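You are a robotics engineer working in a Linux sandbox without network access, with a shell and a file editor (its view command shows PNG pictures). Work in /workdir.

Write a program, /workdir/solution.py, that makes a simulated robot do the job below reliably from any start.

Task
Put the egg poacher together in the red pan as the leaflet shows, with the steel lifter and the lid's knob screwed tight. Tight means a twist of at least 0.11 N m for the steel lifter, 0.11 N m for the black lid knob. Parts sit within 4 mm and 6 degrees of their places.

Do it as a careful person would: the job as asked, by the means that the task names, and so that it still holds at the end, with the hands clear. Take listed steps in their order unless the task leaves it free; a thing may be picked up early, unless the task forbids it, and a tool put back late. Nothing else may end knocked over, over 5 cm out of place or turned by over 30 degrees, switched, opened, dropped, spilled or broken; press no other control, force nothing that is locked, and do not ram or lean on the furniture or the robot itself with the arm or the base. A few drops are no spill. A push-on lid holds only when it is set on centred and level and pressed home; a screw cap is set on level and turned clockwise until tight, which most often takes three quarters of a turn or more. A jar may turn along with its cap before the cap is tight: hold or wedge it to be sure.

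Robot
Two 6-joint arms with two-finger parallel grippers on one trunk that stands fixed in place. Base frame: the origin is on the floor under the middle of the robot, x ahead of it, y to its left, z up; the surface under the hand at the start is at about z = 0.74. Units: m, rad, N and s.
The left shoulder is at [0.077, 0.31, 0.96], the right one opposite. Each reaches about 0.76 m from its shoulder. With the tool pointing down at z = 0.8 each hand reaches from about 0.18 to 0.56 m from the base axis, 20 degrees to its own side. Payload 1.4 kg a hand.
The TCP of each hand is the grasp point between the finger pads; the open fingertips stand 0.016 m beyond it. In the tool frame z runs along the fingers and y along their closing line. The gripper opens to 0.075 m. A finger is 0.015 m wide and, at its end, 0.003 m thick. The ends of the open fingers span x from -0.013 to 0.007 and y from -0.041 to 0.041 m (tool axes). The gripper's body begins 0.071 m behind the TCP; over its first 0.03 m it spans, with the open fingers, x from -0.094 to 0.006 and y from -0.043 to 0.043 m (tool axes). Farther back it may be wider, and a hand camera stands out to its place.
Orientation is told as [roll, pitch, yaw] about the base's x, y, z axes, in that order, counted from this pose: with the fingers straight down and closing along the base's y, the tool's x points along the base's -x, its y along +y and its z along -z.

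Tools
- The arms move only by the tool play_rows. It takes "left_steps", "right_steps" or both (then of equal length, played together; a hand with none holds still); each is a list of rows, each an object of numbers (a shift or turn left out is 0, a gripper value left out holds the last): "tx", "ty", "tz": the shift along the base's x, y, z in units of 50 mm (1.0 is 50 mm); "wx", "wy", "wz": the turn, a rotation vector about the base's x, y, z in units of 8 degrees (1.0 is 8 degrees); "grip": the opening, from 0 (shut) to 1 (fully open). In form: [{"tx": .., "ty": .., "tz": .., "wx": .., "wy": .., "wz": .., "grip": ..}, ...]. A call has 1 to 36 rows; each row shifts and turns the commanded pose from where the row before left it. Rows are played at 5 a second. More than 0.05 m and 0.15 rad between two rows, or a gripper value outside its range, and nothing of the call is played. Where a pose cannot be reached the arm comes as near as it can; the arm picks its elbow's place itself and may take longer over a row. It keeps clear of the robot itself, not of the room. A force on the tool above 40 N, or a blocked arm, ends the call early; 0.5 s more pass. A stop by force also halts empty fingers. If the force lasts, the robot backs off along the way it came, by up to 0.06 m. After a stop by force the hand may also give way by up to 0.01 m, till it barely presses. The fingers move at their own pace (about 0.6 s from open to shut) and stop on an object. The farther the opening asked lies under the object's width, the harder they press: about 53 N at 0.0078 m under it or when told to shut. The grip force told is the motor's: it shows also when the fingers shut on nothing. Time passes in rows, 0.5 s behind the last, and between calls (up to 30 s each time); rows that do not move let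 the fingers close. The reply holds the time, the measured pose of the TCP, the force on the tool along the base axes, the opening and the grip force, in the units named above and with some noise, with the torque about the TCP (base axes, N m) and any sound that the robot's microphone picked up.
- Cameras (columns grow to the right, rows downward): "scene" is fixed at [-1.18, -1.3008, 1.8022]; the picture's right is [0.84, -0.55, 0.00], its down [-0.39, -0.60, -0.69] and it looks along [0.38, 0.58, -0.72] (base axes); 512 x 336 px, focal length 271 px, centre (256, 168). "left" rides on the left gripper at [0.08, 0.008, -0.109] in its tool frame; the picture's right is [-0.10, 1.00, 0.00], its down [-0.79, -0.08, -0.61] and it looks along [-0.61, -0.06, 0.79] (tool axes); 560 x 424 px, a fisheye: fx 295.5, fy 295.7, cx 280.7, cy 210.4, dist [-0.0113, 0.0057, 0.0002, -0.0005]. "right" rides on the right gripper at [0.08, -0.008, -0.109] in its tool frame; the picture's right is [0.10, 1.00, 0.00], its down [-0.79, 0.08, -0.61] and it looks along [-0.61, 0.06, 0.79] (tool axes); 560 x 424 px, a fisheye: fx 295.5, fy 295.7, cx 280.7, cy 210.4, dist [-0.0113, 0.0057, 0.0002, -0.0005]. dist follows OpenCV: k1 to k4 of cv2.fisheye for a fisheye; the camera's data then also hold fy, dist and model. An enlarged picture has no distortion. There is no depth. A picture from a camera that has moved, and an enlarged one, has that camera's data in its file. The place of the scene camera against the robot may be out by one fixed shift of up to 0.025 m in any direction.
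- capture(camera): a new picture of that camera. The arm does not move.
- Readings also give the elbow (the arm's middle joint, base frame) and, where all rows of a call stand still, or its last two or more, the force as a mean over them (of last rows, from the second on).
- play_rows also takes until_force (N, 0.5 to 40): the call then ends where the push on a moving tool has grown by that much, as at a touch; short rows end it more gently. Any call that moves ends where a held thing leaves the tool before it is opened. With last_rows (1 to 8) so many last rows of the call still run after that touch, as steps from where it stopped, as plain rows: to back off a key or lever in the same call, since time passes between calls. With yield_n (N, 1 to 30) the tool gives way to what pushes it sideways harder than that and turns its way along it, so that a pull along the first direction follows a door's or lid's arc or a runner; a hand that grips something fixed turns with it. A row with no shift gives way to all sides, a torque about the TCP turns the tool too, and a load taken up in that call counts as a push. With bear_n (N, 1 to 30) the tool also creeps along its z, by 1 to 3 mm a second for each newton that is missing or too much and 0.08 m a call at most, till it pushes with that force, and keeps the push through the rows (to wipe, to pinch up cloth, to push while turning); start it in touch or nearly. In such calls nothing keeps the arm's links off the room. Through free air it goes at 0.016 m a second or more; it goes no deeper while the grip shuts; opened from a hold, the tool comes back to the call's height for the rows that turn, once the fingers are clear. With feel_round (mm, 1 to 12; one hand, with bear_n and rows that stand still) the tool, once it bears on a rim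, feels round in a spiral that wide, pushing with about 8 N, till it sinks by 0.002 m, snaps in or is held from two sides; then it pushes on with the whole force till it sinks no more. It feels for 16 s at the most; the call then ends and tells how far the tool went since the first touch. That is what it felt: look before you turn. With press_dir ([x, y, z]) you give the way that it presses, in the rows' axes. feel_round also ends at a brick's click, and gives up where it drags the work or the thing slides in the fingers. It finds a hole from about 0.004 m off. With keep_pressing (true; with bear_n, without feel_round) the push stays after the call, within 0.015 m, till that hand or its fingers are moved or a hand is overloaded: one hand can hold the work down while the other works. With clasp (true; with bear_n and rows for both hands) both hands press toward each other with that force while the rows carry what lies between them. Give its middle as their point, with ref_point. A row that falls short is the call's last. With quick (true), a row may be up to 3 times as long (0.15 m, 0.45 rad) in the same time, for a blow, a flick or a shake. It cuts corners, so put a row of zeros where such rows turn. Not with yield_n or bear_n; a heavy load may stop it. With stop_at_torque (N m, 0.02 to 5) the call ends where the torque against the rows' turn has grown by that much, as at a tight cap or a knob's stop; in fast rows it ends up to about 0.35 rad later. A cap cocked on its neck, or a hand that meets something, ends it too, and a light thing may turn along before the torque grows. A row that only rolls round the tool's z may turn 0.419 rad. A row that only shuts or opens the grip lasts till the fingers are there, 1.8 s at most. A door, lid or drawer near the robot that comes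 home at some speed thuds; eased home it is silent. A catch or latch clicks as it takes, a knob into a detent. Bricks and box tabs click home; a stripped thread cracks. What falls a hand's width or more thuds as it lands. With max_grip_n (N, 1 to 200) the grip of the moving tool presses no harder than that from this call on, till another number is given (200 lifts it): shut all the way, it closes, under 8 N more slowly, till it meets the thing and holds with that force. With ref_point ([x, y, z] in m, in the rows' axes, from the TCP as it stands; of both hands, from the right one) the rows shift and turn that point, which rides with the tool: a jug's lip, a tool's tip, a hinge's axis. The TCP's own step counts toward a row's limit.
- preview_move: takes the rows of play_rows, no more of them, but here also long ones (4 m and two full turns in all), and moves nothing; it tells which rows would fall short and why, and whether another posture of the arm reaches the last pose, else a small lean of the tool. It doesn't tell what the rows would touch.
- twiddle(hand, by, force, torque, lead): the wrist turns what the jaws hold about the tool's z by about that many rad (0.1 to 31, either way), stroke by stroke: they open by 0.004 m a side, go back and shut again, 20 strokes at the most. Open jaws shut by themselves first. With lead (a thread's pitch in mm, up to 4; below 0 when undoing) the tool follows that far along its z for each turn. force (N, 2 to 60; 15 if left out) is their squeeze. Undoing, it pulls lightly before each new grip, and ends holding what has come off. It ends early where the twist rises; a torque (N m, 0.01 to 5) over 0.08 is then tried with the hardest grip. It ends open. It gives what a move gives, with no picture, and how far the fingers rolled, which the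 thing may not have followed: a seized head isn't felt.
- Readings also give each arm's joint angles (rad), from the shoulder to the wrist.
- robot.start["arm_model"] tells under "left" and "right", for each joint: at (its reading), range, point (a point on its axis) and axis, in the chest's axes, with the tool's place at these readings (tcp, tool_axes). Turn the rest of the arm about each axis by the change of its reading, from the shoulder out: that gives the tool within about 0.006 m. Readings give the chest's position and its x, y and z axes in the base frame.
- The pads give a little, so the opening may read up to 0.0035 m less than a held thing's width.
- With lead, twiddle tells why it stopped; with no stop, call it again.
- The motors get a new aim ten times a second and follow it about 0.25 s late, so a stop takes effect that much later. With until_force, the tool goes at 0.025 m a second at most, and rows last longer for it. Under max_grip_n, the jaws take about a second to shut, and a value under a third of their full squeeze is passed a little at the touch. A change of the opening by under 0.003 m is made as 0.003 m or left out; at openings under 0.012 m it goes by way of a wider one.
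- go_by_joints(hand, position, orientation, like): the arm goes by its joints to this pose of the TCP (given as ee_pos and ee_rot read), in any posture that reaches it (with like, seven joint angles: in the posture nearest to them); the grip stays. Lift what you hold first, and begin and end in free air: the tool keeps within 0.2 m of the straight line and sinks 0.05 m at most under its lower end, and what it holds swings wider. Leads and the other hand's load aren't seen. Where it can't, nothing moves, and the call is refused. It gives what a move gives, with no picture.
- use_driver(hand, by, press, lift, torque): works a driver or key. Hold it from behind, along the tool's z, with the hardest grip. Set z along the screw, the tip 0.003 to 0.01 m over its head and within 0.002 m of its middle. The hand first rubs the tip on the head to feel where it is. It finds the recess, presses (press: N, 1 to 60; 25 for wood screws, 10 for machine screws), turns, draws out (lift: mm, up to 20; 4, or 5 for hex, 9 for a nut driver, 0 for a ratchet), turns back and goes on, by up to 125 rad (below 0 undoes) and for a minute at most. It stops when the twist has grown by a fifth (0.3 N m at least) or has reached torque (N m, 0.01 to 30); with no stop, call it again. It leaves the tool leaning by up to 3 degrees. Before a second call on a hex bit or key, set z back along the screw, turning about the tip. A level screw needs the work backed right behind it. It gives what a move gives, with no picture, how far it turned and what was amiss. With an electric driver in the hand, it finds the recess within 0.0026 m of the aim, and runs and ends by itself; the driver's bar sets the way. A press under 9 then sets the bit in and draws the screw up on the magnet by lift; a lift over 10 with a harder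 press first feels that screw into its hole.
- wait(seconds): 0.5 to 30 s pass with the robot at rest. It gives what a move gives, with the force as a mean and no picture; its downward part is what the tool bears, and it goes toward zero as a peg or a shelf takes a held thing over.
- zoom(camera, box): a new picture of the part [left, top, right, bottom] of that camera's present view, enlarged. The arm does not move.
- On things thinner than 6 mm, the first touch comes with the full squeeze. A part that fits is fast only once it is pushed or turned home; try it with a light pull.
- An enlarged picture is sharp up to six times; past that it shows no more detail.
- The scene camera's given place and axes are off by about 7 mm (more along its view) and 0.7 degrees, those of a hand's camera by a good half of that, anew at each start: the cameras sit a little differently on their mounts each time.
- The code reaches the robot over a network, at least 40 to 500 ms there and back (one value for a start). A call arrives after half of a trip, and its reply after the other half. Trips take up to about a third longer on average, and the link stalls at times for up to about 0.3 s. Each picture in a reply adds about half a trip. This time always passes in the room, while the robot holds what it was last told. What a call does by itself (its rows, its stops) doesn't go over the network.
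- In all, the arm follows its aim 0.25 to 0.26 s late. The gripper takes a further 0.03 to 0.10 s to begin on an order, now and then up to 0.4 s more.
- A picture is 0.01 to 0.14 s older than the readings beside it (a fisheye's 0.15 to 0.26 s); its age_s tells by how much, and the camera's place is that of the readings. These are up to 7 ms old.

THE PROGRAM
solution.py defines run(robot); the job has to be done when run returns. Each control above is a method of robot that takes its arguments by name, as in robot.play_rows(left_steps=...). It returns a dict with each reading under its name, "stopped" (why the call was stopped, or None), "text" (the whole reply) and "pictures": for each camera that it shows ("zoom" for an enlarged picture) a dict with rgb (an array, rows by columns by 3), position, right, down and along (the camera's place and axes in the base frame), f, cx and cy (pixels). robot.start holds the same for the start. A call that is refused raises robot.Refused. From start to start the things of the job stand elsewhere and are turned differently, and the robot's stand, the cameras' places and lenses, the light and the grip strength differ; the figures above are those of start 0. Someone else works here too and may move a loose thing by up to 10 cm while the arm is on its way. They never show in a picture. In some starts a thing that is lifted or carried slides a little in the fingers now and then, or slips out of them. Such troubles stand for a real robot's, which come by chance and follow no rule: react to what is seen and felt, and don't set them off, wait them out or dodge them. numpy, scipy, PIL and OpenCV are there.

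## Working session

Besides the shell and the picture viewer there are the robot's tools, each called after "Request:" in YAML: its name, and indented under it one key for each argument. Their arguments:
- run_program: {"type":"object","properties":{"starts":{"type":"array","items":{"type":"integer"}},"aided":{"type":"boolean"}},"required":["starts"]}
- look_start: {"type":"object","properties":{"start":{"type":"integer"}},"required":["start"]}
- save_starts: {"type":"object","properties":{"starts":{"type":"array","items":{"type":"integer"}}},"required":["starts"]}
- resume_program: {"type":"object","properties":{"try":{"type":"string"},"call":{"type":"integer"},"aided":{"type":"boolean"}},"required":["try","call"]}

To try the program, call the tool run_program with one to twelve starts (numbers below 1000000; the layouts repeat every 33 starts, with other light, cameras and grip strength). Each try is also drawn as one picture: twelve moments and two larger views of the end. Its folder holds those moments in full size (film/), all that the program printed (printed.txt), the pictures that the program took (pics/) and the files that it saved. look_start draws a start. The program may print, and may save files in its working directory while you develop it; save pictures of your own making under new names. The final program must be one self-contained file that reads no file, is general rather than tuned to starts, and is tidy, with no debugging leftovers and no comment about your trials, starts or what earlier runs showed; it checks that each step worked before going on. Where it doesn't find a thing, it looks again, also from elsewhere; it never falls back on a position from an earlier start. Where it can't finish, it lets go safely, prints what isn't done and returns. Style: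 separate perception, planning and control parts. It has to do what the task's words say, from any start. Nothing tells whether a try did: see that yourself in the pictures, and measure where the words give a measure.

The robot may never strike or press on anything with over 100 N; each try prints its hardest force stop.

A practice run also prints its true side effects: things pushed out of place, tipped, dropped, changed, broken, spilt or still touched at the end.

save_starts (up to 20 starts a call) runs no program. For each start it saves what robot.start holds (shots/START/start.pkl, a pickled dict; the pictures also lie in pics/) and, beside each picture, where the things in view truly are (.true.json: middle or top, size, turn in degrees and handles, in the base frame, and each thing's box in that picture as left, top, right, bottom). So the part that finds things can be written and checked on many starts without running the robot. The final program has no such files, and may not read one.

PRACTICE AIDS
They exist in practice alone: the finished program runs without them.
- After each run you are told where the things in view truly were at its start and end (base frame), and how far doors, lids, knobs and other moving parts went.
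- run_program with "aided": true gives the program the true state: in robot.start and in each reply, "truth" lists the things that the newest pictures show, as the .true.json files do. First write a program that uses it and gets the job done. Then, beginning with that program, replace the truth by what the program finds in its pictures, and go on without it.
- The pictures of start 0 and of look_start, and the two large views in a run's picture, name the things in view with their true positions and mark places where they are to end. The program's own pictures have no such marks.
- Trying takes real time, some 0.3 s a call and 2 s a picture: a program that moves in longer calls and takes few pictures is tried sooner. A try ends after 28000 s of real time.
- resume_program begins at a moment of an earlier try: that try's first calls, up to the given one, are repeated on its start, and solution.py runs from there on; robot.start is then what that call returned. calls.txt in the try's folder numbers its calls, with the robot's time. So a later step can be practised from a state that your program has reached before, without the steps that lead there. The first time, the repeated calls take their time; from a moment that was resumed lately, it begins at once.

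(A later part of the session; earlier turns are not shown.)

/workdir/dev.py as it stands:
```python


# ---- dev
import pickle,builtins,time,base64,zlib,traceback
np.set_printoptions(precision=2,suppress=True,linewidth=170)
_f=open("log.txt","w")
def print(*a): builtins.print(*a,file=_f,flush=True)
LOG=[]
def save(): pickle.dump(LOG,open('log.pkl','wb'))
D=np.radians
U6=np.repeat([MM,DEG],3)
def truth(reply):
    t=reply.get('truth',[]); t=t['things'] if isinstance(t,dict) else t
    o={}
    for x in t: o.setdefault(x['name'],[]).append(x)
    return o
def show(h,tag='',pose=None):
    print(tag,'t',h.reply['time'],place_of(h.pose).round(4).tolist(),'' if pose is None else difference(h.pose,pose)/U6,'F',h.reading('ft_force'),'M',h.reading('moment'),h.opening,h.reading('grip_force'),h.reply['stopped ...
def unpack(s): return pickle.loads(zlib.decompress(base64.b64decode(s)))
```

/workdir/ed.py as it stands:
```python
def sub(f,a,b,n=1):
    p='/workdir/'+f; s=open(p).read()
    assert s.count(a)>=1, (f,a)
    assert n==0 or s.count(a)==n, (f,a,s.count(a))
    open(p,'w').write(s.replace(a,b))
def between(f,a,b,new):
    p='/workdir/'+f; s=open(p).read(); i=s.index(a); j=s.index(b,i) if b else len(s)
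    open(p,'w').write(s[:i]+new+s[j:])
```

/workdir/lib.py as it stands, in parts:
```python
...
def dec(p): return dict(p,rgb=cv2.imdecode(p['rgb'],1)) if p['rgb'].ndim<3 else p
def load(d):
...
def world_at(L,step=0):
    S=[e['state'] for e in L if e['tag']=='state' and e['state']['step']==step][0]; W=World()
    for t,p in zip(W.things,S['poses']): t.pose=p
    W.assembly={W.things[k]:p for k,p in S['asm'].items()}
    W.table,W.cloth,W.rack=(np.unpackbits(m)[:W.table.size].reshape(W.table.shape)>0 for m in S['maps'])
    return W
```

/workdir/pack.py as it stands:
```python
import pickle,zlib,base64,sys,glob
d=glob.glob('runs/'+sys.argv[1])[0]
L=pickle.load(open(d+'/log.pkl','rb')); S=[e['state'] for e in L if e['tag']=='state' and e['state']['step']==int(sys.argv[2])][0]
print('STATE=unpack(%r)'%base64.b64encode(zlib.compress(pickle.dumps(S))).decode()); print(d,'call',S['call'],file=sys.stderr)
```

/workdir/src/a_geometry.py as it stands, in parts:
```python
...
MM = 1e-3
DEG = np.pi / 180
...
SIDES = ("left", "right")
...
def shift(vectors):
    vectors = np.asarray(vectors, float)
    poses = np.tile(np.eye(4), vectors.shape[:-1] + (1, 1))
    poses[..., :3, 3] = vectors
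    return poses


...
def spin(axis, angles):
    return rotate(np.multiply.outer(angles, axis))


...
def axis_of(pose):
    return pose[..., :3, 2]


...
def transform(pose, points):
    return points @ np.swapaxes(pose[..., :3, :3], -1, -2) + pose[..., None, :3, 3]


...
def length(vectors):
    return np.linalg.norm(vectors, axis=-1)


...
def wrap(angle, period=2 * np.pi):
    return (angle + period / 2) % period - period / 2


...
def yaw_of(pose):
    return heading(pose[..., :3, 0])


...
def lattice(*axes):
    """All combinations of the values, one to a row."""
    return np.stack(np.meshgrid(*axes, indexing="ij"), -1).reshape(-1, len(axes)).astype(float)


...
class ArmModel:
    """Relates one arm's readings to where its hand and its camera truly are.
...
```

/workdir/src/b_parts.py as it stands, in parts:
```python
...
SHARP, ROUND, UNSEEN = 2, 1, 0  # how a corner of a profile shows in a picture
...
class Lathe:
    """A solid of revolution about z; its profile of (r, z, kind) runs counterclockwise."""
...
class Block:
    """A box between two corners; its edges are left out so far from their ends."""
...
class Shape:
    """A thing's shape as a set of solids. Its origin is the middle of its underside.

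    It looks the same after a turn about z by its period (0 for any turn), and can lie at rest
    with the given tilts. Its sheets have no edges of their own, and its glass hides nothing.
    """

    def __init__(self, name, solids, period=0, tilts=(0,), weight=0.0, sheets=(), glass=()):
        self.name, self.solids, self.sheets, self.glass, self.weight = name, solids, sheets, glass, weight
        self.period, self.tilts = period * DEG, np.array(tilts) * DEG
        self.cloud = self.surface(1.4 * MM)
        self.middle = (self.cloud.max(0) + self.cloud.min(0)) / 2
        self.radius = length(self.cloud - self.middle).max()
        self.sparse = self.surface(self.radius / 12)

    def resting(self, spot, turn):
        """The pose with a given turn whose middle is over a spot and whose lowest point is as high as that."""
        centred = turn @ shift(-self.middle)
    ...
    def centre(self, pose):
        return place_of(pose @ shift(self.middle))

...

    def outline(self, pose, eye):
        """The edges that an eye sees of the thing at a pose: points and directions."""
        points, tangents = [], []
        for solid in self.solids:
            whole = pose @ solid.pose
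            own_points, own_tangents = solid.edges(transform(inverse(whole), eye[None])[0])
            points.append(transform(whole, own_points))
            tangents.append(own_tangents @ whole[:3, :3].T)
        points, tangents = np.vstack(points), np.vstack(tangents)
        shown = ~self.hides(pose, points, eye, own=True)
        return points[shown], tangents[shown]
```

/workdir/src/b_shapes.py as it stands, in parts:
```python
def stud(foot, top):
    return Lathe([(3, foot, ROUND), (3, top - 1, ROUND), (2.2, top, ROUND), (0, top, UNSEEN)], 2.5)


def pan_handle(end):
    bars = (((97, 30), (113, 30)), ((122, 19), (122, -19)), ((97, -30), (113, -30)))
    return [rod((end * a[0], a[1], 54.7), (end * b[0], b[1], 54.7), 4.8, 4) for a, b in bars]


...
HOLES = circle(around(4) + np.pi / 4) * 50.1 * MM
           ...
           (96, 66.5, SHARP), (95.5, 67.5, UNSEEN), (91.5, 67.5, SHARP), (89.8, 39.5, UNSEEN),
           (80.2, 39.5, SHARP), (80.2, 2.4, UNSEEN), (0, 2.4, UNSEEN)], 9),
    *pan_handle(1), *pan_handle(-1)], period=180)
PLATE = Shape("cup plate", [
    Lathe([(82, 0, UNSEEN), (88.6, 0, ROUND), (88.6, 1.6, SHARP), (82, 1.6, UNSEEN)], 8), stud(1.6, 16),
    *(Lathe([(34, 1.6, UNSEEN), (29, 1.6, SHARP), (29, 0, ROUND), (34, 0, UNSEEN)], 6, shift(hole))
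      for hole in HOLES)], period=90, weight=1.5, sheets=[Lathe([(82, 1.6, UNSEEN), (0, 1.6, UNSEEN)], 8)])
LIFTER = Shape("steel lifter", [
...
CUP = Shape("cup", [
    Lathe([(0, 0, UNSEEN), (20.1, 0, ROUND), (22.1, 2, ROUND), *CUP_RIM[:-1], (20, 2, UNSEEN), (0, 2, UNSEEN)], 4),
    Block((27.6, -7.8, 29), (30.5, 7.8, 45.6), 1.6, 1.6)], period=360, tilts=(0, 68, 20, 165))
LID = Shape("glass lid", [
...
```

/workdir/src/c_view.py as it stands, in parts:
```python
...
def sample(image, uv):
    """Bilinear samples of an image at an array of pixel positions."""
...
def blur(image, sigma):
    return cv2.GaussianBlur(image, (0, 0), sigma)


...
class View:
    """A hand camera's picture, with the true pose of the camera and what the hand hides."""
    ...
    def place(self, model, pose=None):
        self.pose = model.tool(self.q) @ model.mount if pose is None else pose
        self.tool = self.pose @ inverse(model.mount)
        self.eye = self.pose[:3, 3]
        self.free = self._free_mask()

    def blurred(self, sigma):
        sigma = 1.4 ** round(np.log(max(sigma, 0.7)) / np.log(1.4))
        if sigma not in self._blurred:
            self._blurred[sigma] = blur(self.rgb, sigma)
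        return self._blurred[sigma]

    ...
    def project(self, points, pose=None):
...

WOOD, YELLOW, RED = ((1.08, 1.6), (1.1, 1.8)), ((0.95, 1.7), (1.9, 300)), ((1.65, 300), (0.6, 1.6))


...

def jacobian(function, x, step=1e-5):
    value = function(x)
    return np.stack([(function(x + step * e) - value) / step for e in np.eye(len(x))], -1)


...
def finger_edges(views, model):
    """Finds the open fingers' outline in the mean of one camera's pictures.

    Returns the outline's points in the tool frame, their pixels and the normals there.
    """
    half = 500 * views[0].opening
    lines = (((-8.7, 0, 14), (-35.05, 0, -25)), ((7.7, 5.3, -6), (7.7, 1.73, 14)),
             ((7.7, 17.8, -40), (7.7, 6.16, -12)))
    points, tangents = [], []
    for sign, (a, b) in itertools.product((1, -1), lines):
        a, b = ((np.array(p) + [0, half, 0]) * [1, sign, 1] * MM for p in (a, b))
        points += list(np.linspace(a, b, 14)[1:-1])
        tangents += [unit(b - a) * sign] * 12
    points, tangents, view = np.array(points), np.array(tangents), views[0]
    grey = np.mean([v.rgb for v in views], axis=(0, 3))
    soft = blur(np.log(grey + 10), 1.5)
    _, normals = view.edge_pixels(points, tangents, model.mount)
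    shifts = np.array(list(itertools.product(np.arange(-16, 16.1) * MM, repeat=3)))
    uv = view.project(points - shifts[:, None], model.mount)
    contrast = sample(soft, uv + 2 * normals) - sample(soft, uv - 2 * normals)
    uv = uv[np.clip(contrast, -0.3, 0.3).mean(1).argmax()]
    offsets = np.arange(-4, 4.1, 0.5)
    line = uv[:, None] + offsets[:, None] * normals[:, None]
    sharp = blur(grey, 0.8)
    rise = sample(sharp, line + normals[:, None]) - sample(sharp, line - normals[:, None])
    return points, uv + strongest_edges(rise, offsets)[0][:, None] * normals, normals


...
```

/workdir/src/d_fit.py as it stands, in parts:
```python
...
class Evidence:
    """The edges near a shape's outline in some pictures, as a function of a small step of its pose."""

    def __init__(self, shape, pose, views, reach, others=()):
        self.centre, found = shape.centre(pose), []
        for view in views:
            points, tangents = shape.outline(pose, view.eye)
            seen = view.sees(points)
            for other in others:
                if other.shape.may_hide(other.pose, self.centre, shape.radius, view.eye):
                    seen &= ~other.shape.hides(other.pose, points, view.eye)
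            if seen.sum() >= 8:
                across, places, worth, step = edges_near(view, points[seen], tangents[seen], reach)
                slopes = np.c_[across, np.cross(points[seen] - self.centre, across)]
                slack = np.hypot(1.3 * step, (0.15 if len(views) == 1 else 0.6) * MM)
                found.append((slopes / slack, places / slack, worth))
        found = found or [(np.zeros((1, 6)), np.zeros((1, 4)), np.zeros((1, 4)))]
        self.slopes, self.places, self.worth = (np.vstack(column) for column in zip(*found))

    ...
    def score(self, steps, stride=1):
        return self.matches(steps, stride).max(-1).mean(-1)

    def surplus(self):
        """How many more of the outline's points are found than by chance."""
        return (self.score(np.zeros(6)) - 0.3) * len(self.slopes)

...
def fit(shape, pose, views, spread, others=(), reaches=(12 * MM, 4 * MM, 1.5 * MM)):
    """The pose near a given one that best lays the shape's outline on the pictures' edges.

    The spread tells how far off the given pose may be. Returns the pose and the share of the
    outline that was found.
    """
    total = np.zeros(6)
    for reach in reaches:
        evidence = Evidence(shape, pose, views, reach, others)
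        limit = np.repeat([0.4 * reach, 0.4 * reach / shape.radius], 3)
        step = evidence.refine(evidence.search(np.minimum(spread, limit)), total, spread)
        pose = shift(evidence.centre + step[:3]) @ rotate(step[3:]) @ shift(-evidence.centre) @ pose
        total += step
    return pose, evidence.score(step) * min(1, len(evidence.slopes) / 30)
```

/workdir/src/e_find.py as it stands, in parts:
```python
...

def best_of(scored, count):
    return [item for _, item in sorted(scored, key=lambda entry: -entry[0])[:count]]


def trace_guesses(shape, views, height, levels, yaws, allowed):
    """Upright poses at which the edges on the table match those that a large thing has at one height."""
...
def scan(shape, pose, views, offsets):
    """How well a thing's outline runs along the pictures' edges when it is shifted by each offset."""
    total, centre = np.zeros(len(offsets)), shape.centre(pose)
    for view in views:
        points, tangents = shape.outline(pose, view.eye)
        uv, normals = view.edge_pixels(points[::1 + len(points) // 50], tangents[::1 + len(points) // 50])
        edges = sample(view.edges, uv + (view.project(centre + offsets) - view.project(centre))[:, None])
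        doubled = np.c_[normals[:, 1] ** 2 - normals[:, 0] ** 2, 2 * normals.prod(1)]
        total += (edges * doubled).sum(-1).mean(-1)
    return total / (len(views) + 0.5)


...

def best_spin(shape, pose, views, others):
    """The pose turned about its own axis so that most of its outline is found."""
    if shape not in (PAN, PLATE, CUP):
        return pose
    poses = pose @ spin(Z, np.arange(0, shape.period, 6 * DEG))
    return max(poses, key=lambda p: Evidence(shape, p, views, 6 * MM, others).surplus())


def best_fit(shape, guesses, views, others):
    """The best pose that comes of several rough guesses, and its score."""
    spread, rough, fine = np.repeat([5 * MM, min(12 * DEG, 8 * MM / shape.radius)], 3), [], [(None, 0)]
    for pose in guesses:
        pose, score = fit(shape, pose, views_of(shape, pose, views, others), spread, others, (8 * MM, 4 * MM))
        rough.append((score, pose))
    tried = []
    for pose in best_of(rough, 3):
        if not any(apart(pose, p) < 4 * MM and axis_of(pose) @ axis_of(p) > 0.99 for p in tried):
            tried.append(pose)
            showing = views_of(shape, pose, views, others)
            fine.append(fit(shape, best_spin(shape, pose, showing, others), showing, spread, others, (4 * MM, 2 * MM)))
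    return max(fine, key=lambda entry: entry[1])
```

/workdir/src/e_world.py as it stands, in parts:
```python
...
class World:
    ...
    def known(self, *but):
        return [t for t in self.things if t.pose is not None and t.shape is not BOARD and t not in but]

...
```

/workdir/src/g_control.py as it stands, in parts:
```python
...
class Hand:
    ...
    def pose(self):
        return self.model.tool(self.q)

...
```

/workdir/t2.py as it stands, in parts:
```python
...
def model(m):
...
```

View /workdir/v/a.png

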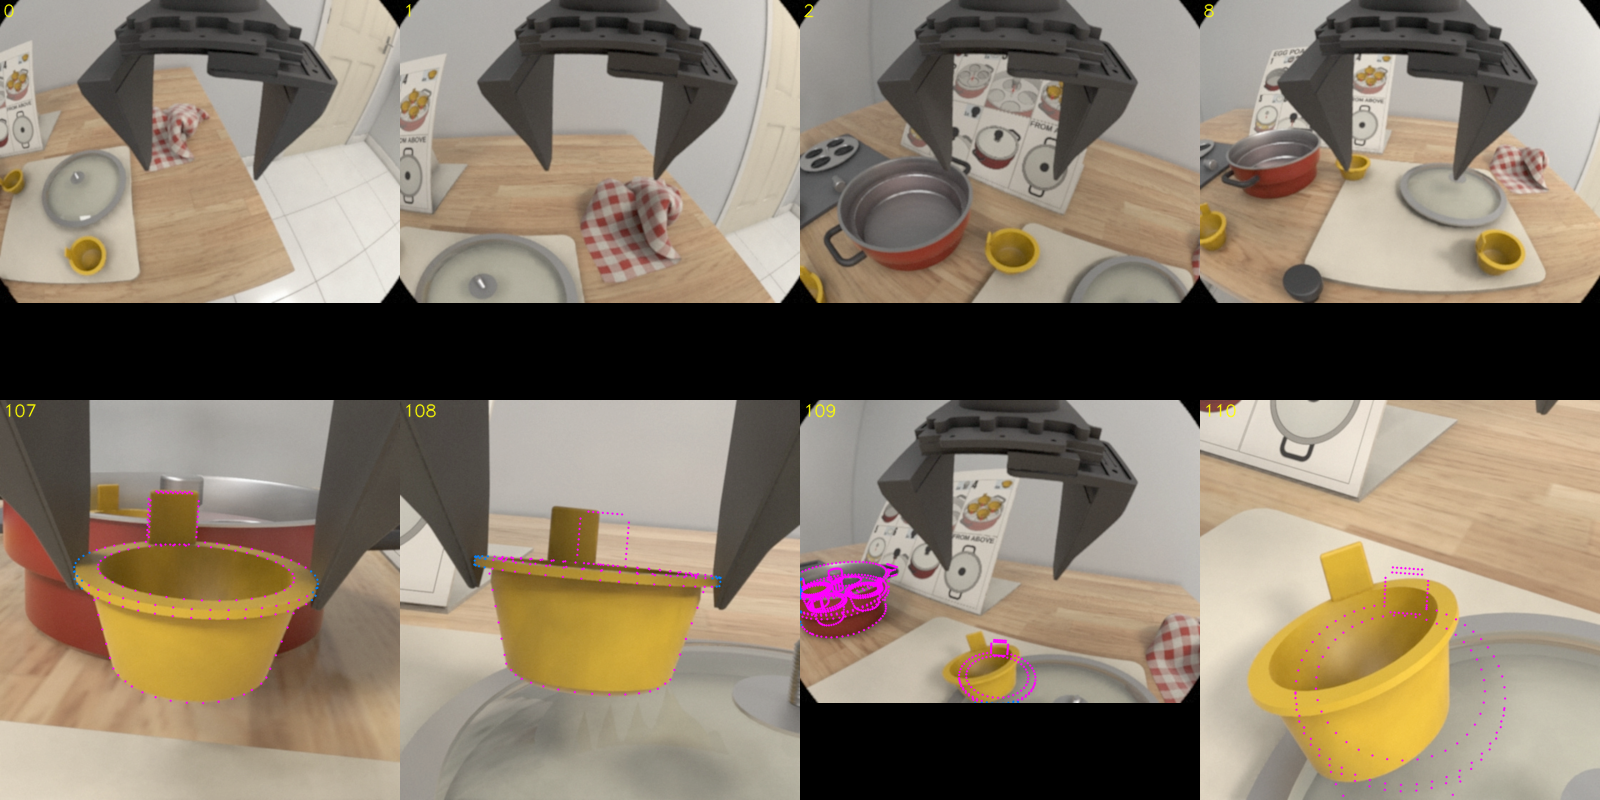

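```bash
cd /workdir; cat > /tmp/e3.py <<'EOF'
from ed import *
# ---- shapes: marks
B='src/b_parts.py'
sub(B,'''    It looks the same after a turn about z by its period (0 for any turn), and can lie at rest
    with the given tilts. Its sheets have no edges of their own, and its glass hides nothing.
    """

    def __init__(self, name, solids, period=0, tilts=(0,), weight=0.0, sheets=(), glass=()):
        self.name, self.solids, self.sheets, self.glass, self.weight = name, solids, sheets, glass, weight
''','''    Its marks are the solids that show how it is turned about z. It looks the same after a turn
    by its period (0 for any turn), and can lie at rest with the given tilts. Its sheets have no
    edges of their own, and its glass hides nothing.
    """

    def __init__(self, name, solids, marks=(), period=0, tilts=(0,), weight=0.0, sheets=(), glass=()):
        self.name, self.solids, self.marks = name, [*solids, *marks], marks
        self.sheets, self.glass, self.weight = sheets, glass, weight
''')
sub(B,'''    def outline(self, pose, eye):
        """The edges that an eye sees of the thing at a pose: points and directions."""
        points, tangents = [], []
        for solid in self.solids:''','''    def outline(self, pose, eye, marks_only=False):
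        """The edges that an eye sees of the thing at a pose: points and directions."""
        points, tangents = [], []
        for solid in self.marks if marks_only else self.solids:''')
S='src/b_shapes.py'
sub(S,'''(0, 2.4, UNSEEN)], 9),
    *pan_handle(1), *pan_handle(-1)], period=180)''','''(0, 2.4, UNSEEN)], 9)],
    marks=pan_handle(1) + pan_handle(-1), period=180)''')
sub(S,'''stud(1.6, 16),
    *(Lathe([(34, 1.6, UNSEEN), (29, 1.6, SHARP), (29, 0, ROUND), (34, 0, UNSEEN)], 6, shift(hole))
      for hole in HOLES)], period=90,''','''stud(1.6, 16)],
    marks=[Lathe([(34, 1.6, UNSEEN), (29, 1.6, SHARP), (29, 0, ROUND), (34, 0, UNSEEN)], 6, shift(hole))
           for hole in HOLES],
    period=90,''')
sub(S,'''(0, 2, UNSEEN)], 4),
    Block((27.6, -7.8, 29), (30.5, 7.8, 45.6), 1.6, 1.6)], period''','''(0, 2, UNSEEN)], 4)],
    marks=[Block((27.6, -7.8, 29), (30.5, 7.8, 45.6), 1.6, 1.6)], period''')
# ---- view
C='src/c_view.py'
sub(C,'''    shifts = np.array(list(itertools.product(np.arange(-16, 16.1) * MM, repeat=3)))
    uv = view.project(points - shifts[:, None], model.mount)
    contrast = sample(soft, uv + 2 * normals) - sample(soft, uv - 2 * normals)
    uv = uv[np.clip(contrast, -0.3, 0.3).mean(1).argmax()]
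''','''    steps, best = np.arange(-16, 17), []
    for z in steps:
        uv = view.project(points - lattice(steps, steps, [z])[:, None] * MM, model.mount)
        contrast = np.clip(sample(soft, uv + 2 * normals) - sample(soft, uv - 2 * normals), -0.3, 0.3).mean(1)
        best.append((contrast.max(), uv[contrast.argmax()].copy()))
    uv = best_of(best, 1)[0]
''')
sub(C,'''WOOD, YELLOW, RED = ((1.08, 1.6), (1.1, 1.8)), ((0.95, 1.7), (1.9, 300)), ((1.65, 300), (0.6, 1.6))
''','''WOOD, YELLOW, RED = ((1.06, 1.45), (1.12, 1.65)), ((0.9, 1.55), (1.75, 300)), ((1.5, 300), (0.55, 1.5))


def balance(views):
    """Takes the colour cast out of one camera's pictures, by the grey of the open fingers."""
    spots = lattice((-20, -12, -4), (-42, 42), (-20, -26, -32)) * MM
    colours = np.vstack([sample(blur(view.rgb, 2), view.project(transform(view.tool, spots))) for view in views]) + 1
    cast = np.median(colours / colours[:, 1:2], axis=0)
    for view in views:
        view.rgb /= cast
''')
sub(C,'''def jacobian(''','''def best_of(scored, count):
    return [item for _, item in sorted(scored, key=lambda entry: -entry[0])[:count]]


def jacobian(''')
sub(C,'''        if sigma not in self._blurred:
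''','''        if sigma not in self._blurred:
''')
F='src/e_find.py'
sub(F,'''def best_of(scored, count):
    return [item for _, item in sorted(scored, key=lambda entry: -entry[0])[:count]]


''','')
D='src/d_fit.py'
sub(D,"def __init__(self, shape, pose, views, reach, others=()):","def __init__(self, shape, pose, views, reach, others=(), marks_only=False):")
sub(D,"shape.outline(pose, view.eye)\n            seen","shape.outline(pose, view.eye, marks_only)\n            seen")
sub(D,"self.centre, found = shape.centre(pose), []","self.centre, self.count, found = shape.centre(pose), 0, []")
sub(D,"                found.append((slopes / slack, places / slack, worth))\n","                found.append((slopes / slack, places / slack, worth))\n                self.count += len(worth)\n")
sub(D,'''    def surplus(self):
        """How many more of the outline's points are found than by chance."""
        return (self.score(np.zeros(6)) - 0.3) * len(self.slopes)''','''    def surplus(self, steps):
        """How many more of the outline's points are found than by chance."""
        return (self.score(steps) - 0.3) * self.count''')
sub(D,"min(1, len(evidence.slopes) / 30)","min(1, evidence.count / 30)")
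between(F,"def best_spin(","def best_fit(",'''def best_spin(shape, pose, views, others, limit=np.pi):
    """The pose turned about its own axis, within a limit, if its marks are clearly better found so."""
    options, fine = [], np.arange(-2, 3) * 1.2 * DEG
    for angle in wrap(np.arange(0, shape.period, 6 * DEG), shape.period) if shape.marks else ():
        if abs(angle) <= limit:
            evidence = Evidence(shape, pose @ spin(Z, angle), views, 8 * MM, others, marks_only=True)
            surplus = evidence.surplus(np.outer(fine, np.r_[0, 0, 0, axis_of(pose)]))
            options.append((surplus.max() + SPIN_BIAS * (angle == 0), (angle + fine[surplus.argmax()]) * (angle != 0)))
    return pose @ spin(Z, best_of(options, 1)[0]) if options else pose


SPIN_BIAS = 4


''')
EOF
PYTHONPATH=. python3 /tmp/e3.py; cat > corp.py <<'EOF'
from lib import *
def entries(pattern,tagre):
    import re
    for d in sorted(glob.glob(pattern)):
        try: L=pickle.load(open(d+'/log.pkl','rb'))
        except Exception: continue
        cal=[e for e in L if e['tag']=='cal']
        if not cal or not any(e['tag']=='state' for e in L): continue
        models={s:ArmModel(s,*cal[0]['models'][s]) for s in SIDES}
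        def view(e):
            v=View(dec(e['pic']),models[e['side']],e['opening']);v.place(models[e['side']],e['pose']);return v
        for i,e in enumerate(L):
            if re.fullmatch(tagre,e['tag']):
                st=[x['state']['step'] for x in L[:i] if x['tag']=='state']
                W=world_at(L,st[-1] if st else 0)
                for t,p in zip(W.things,e['world']): t.pose=p
                W.boards[0].pose,W.boards[1].pose=e['world'][2:4]
                yield d[5:],i,L,e,W,view
NAMES={'pan':'red poacher pan','cup':'poaching cup','lid knob':'black lid knob'}
def truth_of(e,shape,pose):
    xs=(e.get('truth') or {}).get(NAMES.get(shape.name,shape.name),[])
    return min(xs,key=lambda x:length(shape.centre(pose)-x['centre'])) if xs else None
EOF
cat > t25.py <<'EOF'
# spin test on all cup fits
from corp import *
R=[]
for d,i,L,e,W,view in entries('runs/028*','fit cup'):
    t=W.things[e['thing']]; pose=e['items'][0][1]; x=truth_of(e,CUP,pose)
    if x is None or i%2: continue
    v=view(e); err=wrap(yaw_of(pose)-x['yaw']*DEG); p=pose@spin(Z,-err if abs(err)>6*DEG else 0.0); o=W.known(t)
    fine=np.arange(-2,3)*1.2*DEG; A=wrap(np.arange(0,360,6)*DEG)
    S=np.array([Evidence(CUP,p@spin(Z,a),[v],8*MM,o,True).surplus(np.outer(fine,np.r_[0,0,0,axis_of(p)])).max() for a in A])
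    far=abs(A)>10*DEG; held=e['spread'][0]<2*MM
    R.append((held,S[0],S[far].max(),S[far&(abs(A)<31*DEG)].max(),np.median(S)))
    if S[0]<S[far].max()+3: print(d,i,'held' if held else '','true %.1f far %.1f at %.0f near %.1f med %.1f'%(S[0],S[far].max(),A[far][S[far].argmax()]/DEG,R[-1][3],np.median(S)))
R=np.array(R)
for h in (0,1): r=R[R[:,0]==h]; print(h,len(r),np.percentile(r[:,1]-r[:,2],[0,5,25,50,75]),np.percentile(r[:,1]-r[:,4],[0,5,25,50,75]))
EOF
time python3 t25.py
```

```text
028_start1 110 held true 5.6 far 4.1 at -12 near 4.1 med -0.7
028_start1 120 held true 4.9 far 2.9 at 168 near 1.4 med -0.3
028_start1 130 held true 9.0 far 6.8 at 30 near 6.8 med -6.3
028_start1 140 held true 2.6 far 3.3 at 30 near 3.3 med 0.0
028_start10 84 held true 7.0 far 4.3 at -180 near 3.2 med 0.0
028_start10 110 held true 3.2 far 2.7 at -24 near 2.7 med -0.5
028_start10 116 held true 2.7 far 6.6 at -180 near 2.9 med -0.2
028_start12 78 held true 6.6 far 4.5 at 144 near 3.1 med 0.0
028_start2 84 held true 5.5 far 4.5 at -24 near 4.5 med -0.2
028_start2 116 held true 10.6 far 8.2 at 12 near 8.2 med -3.8
028_start2 158 held true 4.7 far 4.5 at -144 near 4.3 med -0.4
028_start3 100 held true 12.2 far 13.2 at -12 near 13.2 med -2.1
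028_start3 110 held true 3.5 far 4.7 at 24 near 4.7 med -0.5
028_start3 120 held true 9.5 far 7.3 at 12 near 7.3 med -5.1
028_start4 74 held true 2.5 far 3.0 at 150 near 2.7 med 0.0
028_start4 94 held true 6.1 far 5.0 at 144 near 2.6 med -0.0
028_start4 104 held true 11.3 far 8.8 at 12 near 8.8 med -1.5
028_start5 74 held true 6.9 far 4.0 at 54 near 3.5 med 0.0
028_start5 84 held true 4.1 far 4.1 at 144 near 2.3 med -0.0
028_start5 104 held true 10.8 far 10.8 at 30 near 10.8 med 2.1
028_start5 110 held true 10.8 far 9.5 at -18 near 9.5 med -4.0
028_start9 80 held true 5.0 far 7.3 at 30 near 7.3 med -0.1
028_start9 96 held true 6.6 far 5.1 at -24 near 5.1 med 0.0
028_start9 114 held true 3.5 far 4.6 at 144 near 1.9 med -0.7
028_start9 120 held true 3.6 far 3.2 at 48 near 3.1 med -0.9
0 57 [ 4.21  7.49 15.92 18.89 21.93] [13.42 16.57 23.24 26.06 29.28]
1 44 [-3.97 -1.13  0.43  2.44  4.24] [ 2.53  2.98  5.57 13.09 15.25]
real	0m20.010s
user	0m20.082s
sys	0m0.248s
```

```bash
cd /workdir; wc -l src/*.py; ls; ls runs 2>/dev/null | tail -30; cat mk.sh; cat ed.py
```

```text
  225 src/a_geometry.py
  162 src/b_parts.py
   43 src/b_shapes.py
  297 src/c_view.py
   96 src/d_fit.py
  118 src/e_find.py
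  209 src/e_world.py
  281 src/f_plan.py
  134 src/g_control.py
  358 src/h_job.py
 1923 total
R.pkl
__pycache__
ba.py
ba2.py
cal0.pkl
cal1.pkl
cal2.pkl
corp.py
dev.py
e
ed.py
fit.py
fit2.py
kin.py
kin0.py
lg.sh
lib.py
m.py
mk.sh
mont.py
o1.txt
o2.txt
pack.py
pics
ref.pkl
runs
sh.py
shots
solution.py
src
src_old
src_old2
src_old3
start0
t1.py
t10.py
t11.py
t12.py
t13.py
t14.py
t15.py
t16.py
t17.py
t18.py
t19.py
t2.py
t20.py
t21.py
t22.py
t23.py
t24.py
t25.py
t3.py
t4.py
t5.py
t6.py
t7.py
t8.py
t9.py
tab.py
v
022_start10
022_start2
022_start3
022_start4
022_start5
022_start6
022_start7
022_start8
022_start9
023_start0
024_start0
025_start0
026_start0
026_start1
027_start0
027_start1
027_start2
027_start3
028_start1
028_start10
028_start11
028_start12
028_start2
028_start3
028_start4
028_start5
028_start6
028_start7
028_start8
028_start9
#!/bin/bash
# mk.sh script.py [runglob [checkpoint]] : dev solution
{ cat /workdir/src/*.py /workdir/dev.py; [ -n "$2" ] && python3 /workdir/pack.py $2 $3; cat $1; } > /workdir/solution.py; python3 -m py_compile /workdir/solution.py
def sub(f,a,b,n=1):
    p='/workdir/'+f; s=open(p).read()
    assert s.count(a)>=1, (f,a)
    assert n==0 or s.count(a)==n, (f,a,s.count(a))
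    open(p,'w').write(s.replace(a,b))
def between(f,a,b,new):
    p='/workdir/'+f; s=open(p).read(); i=s.index(a); j=s.index(b,i) if b else len(s)
    open(p,'w').write(s[:i]+new+s[j:])
```

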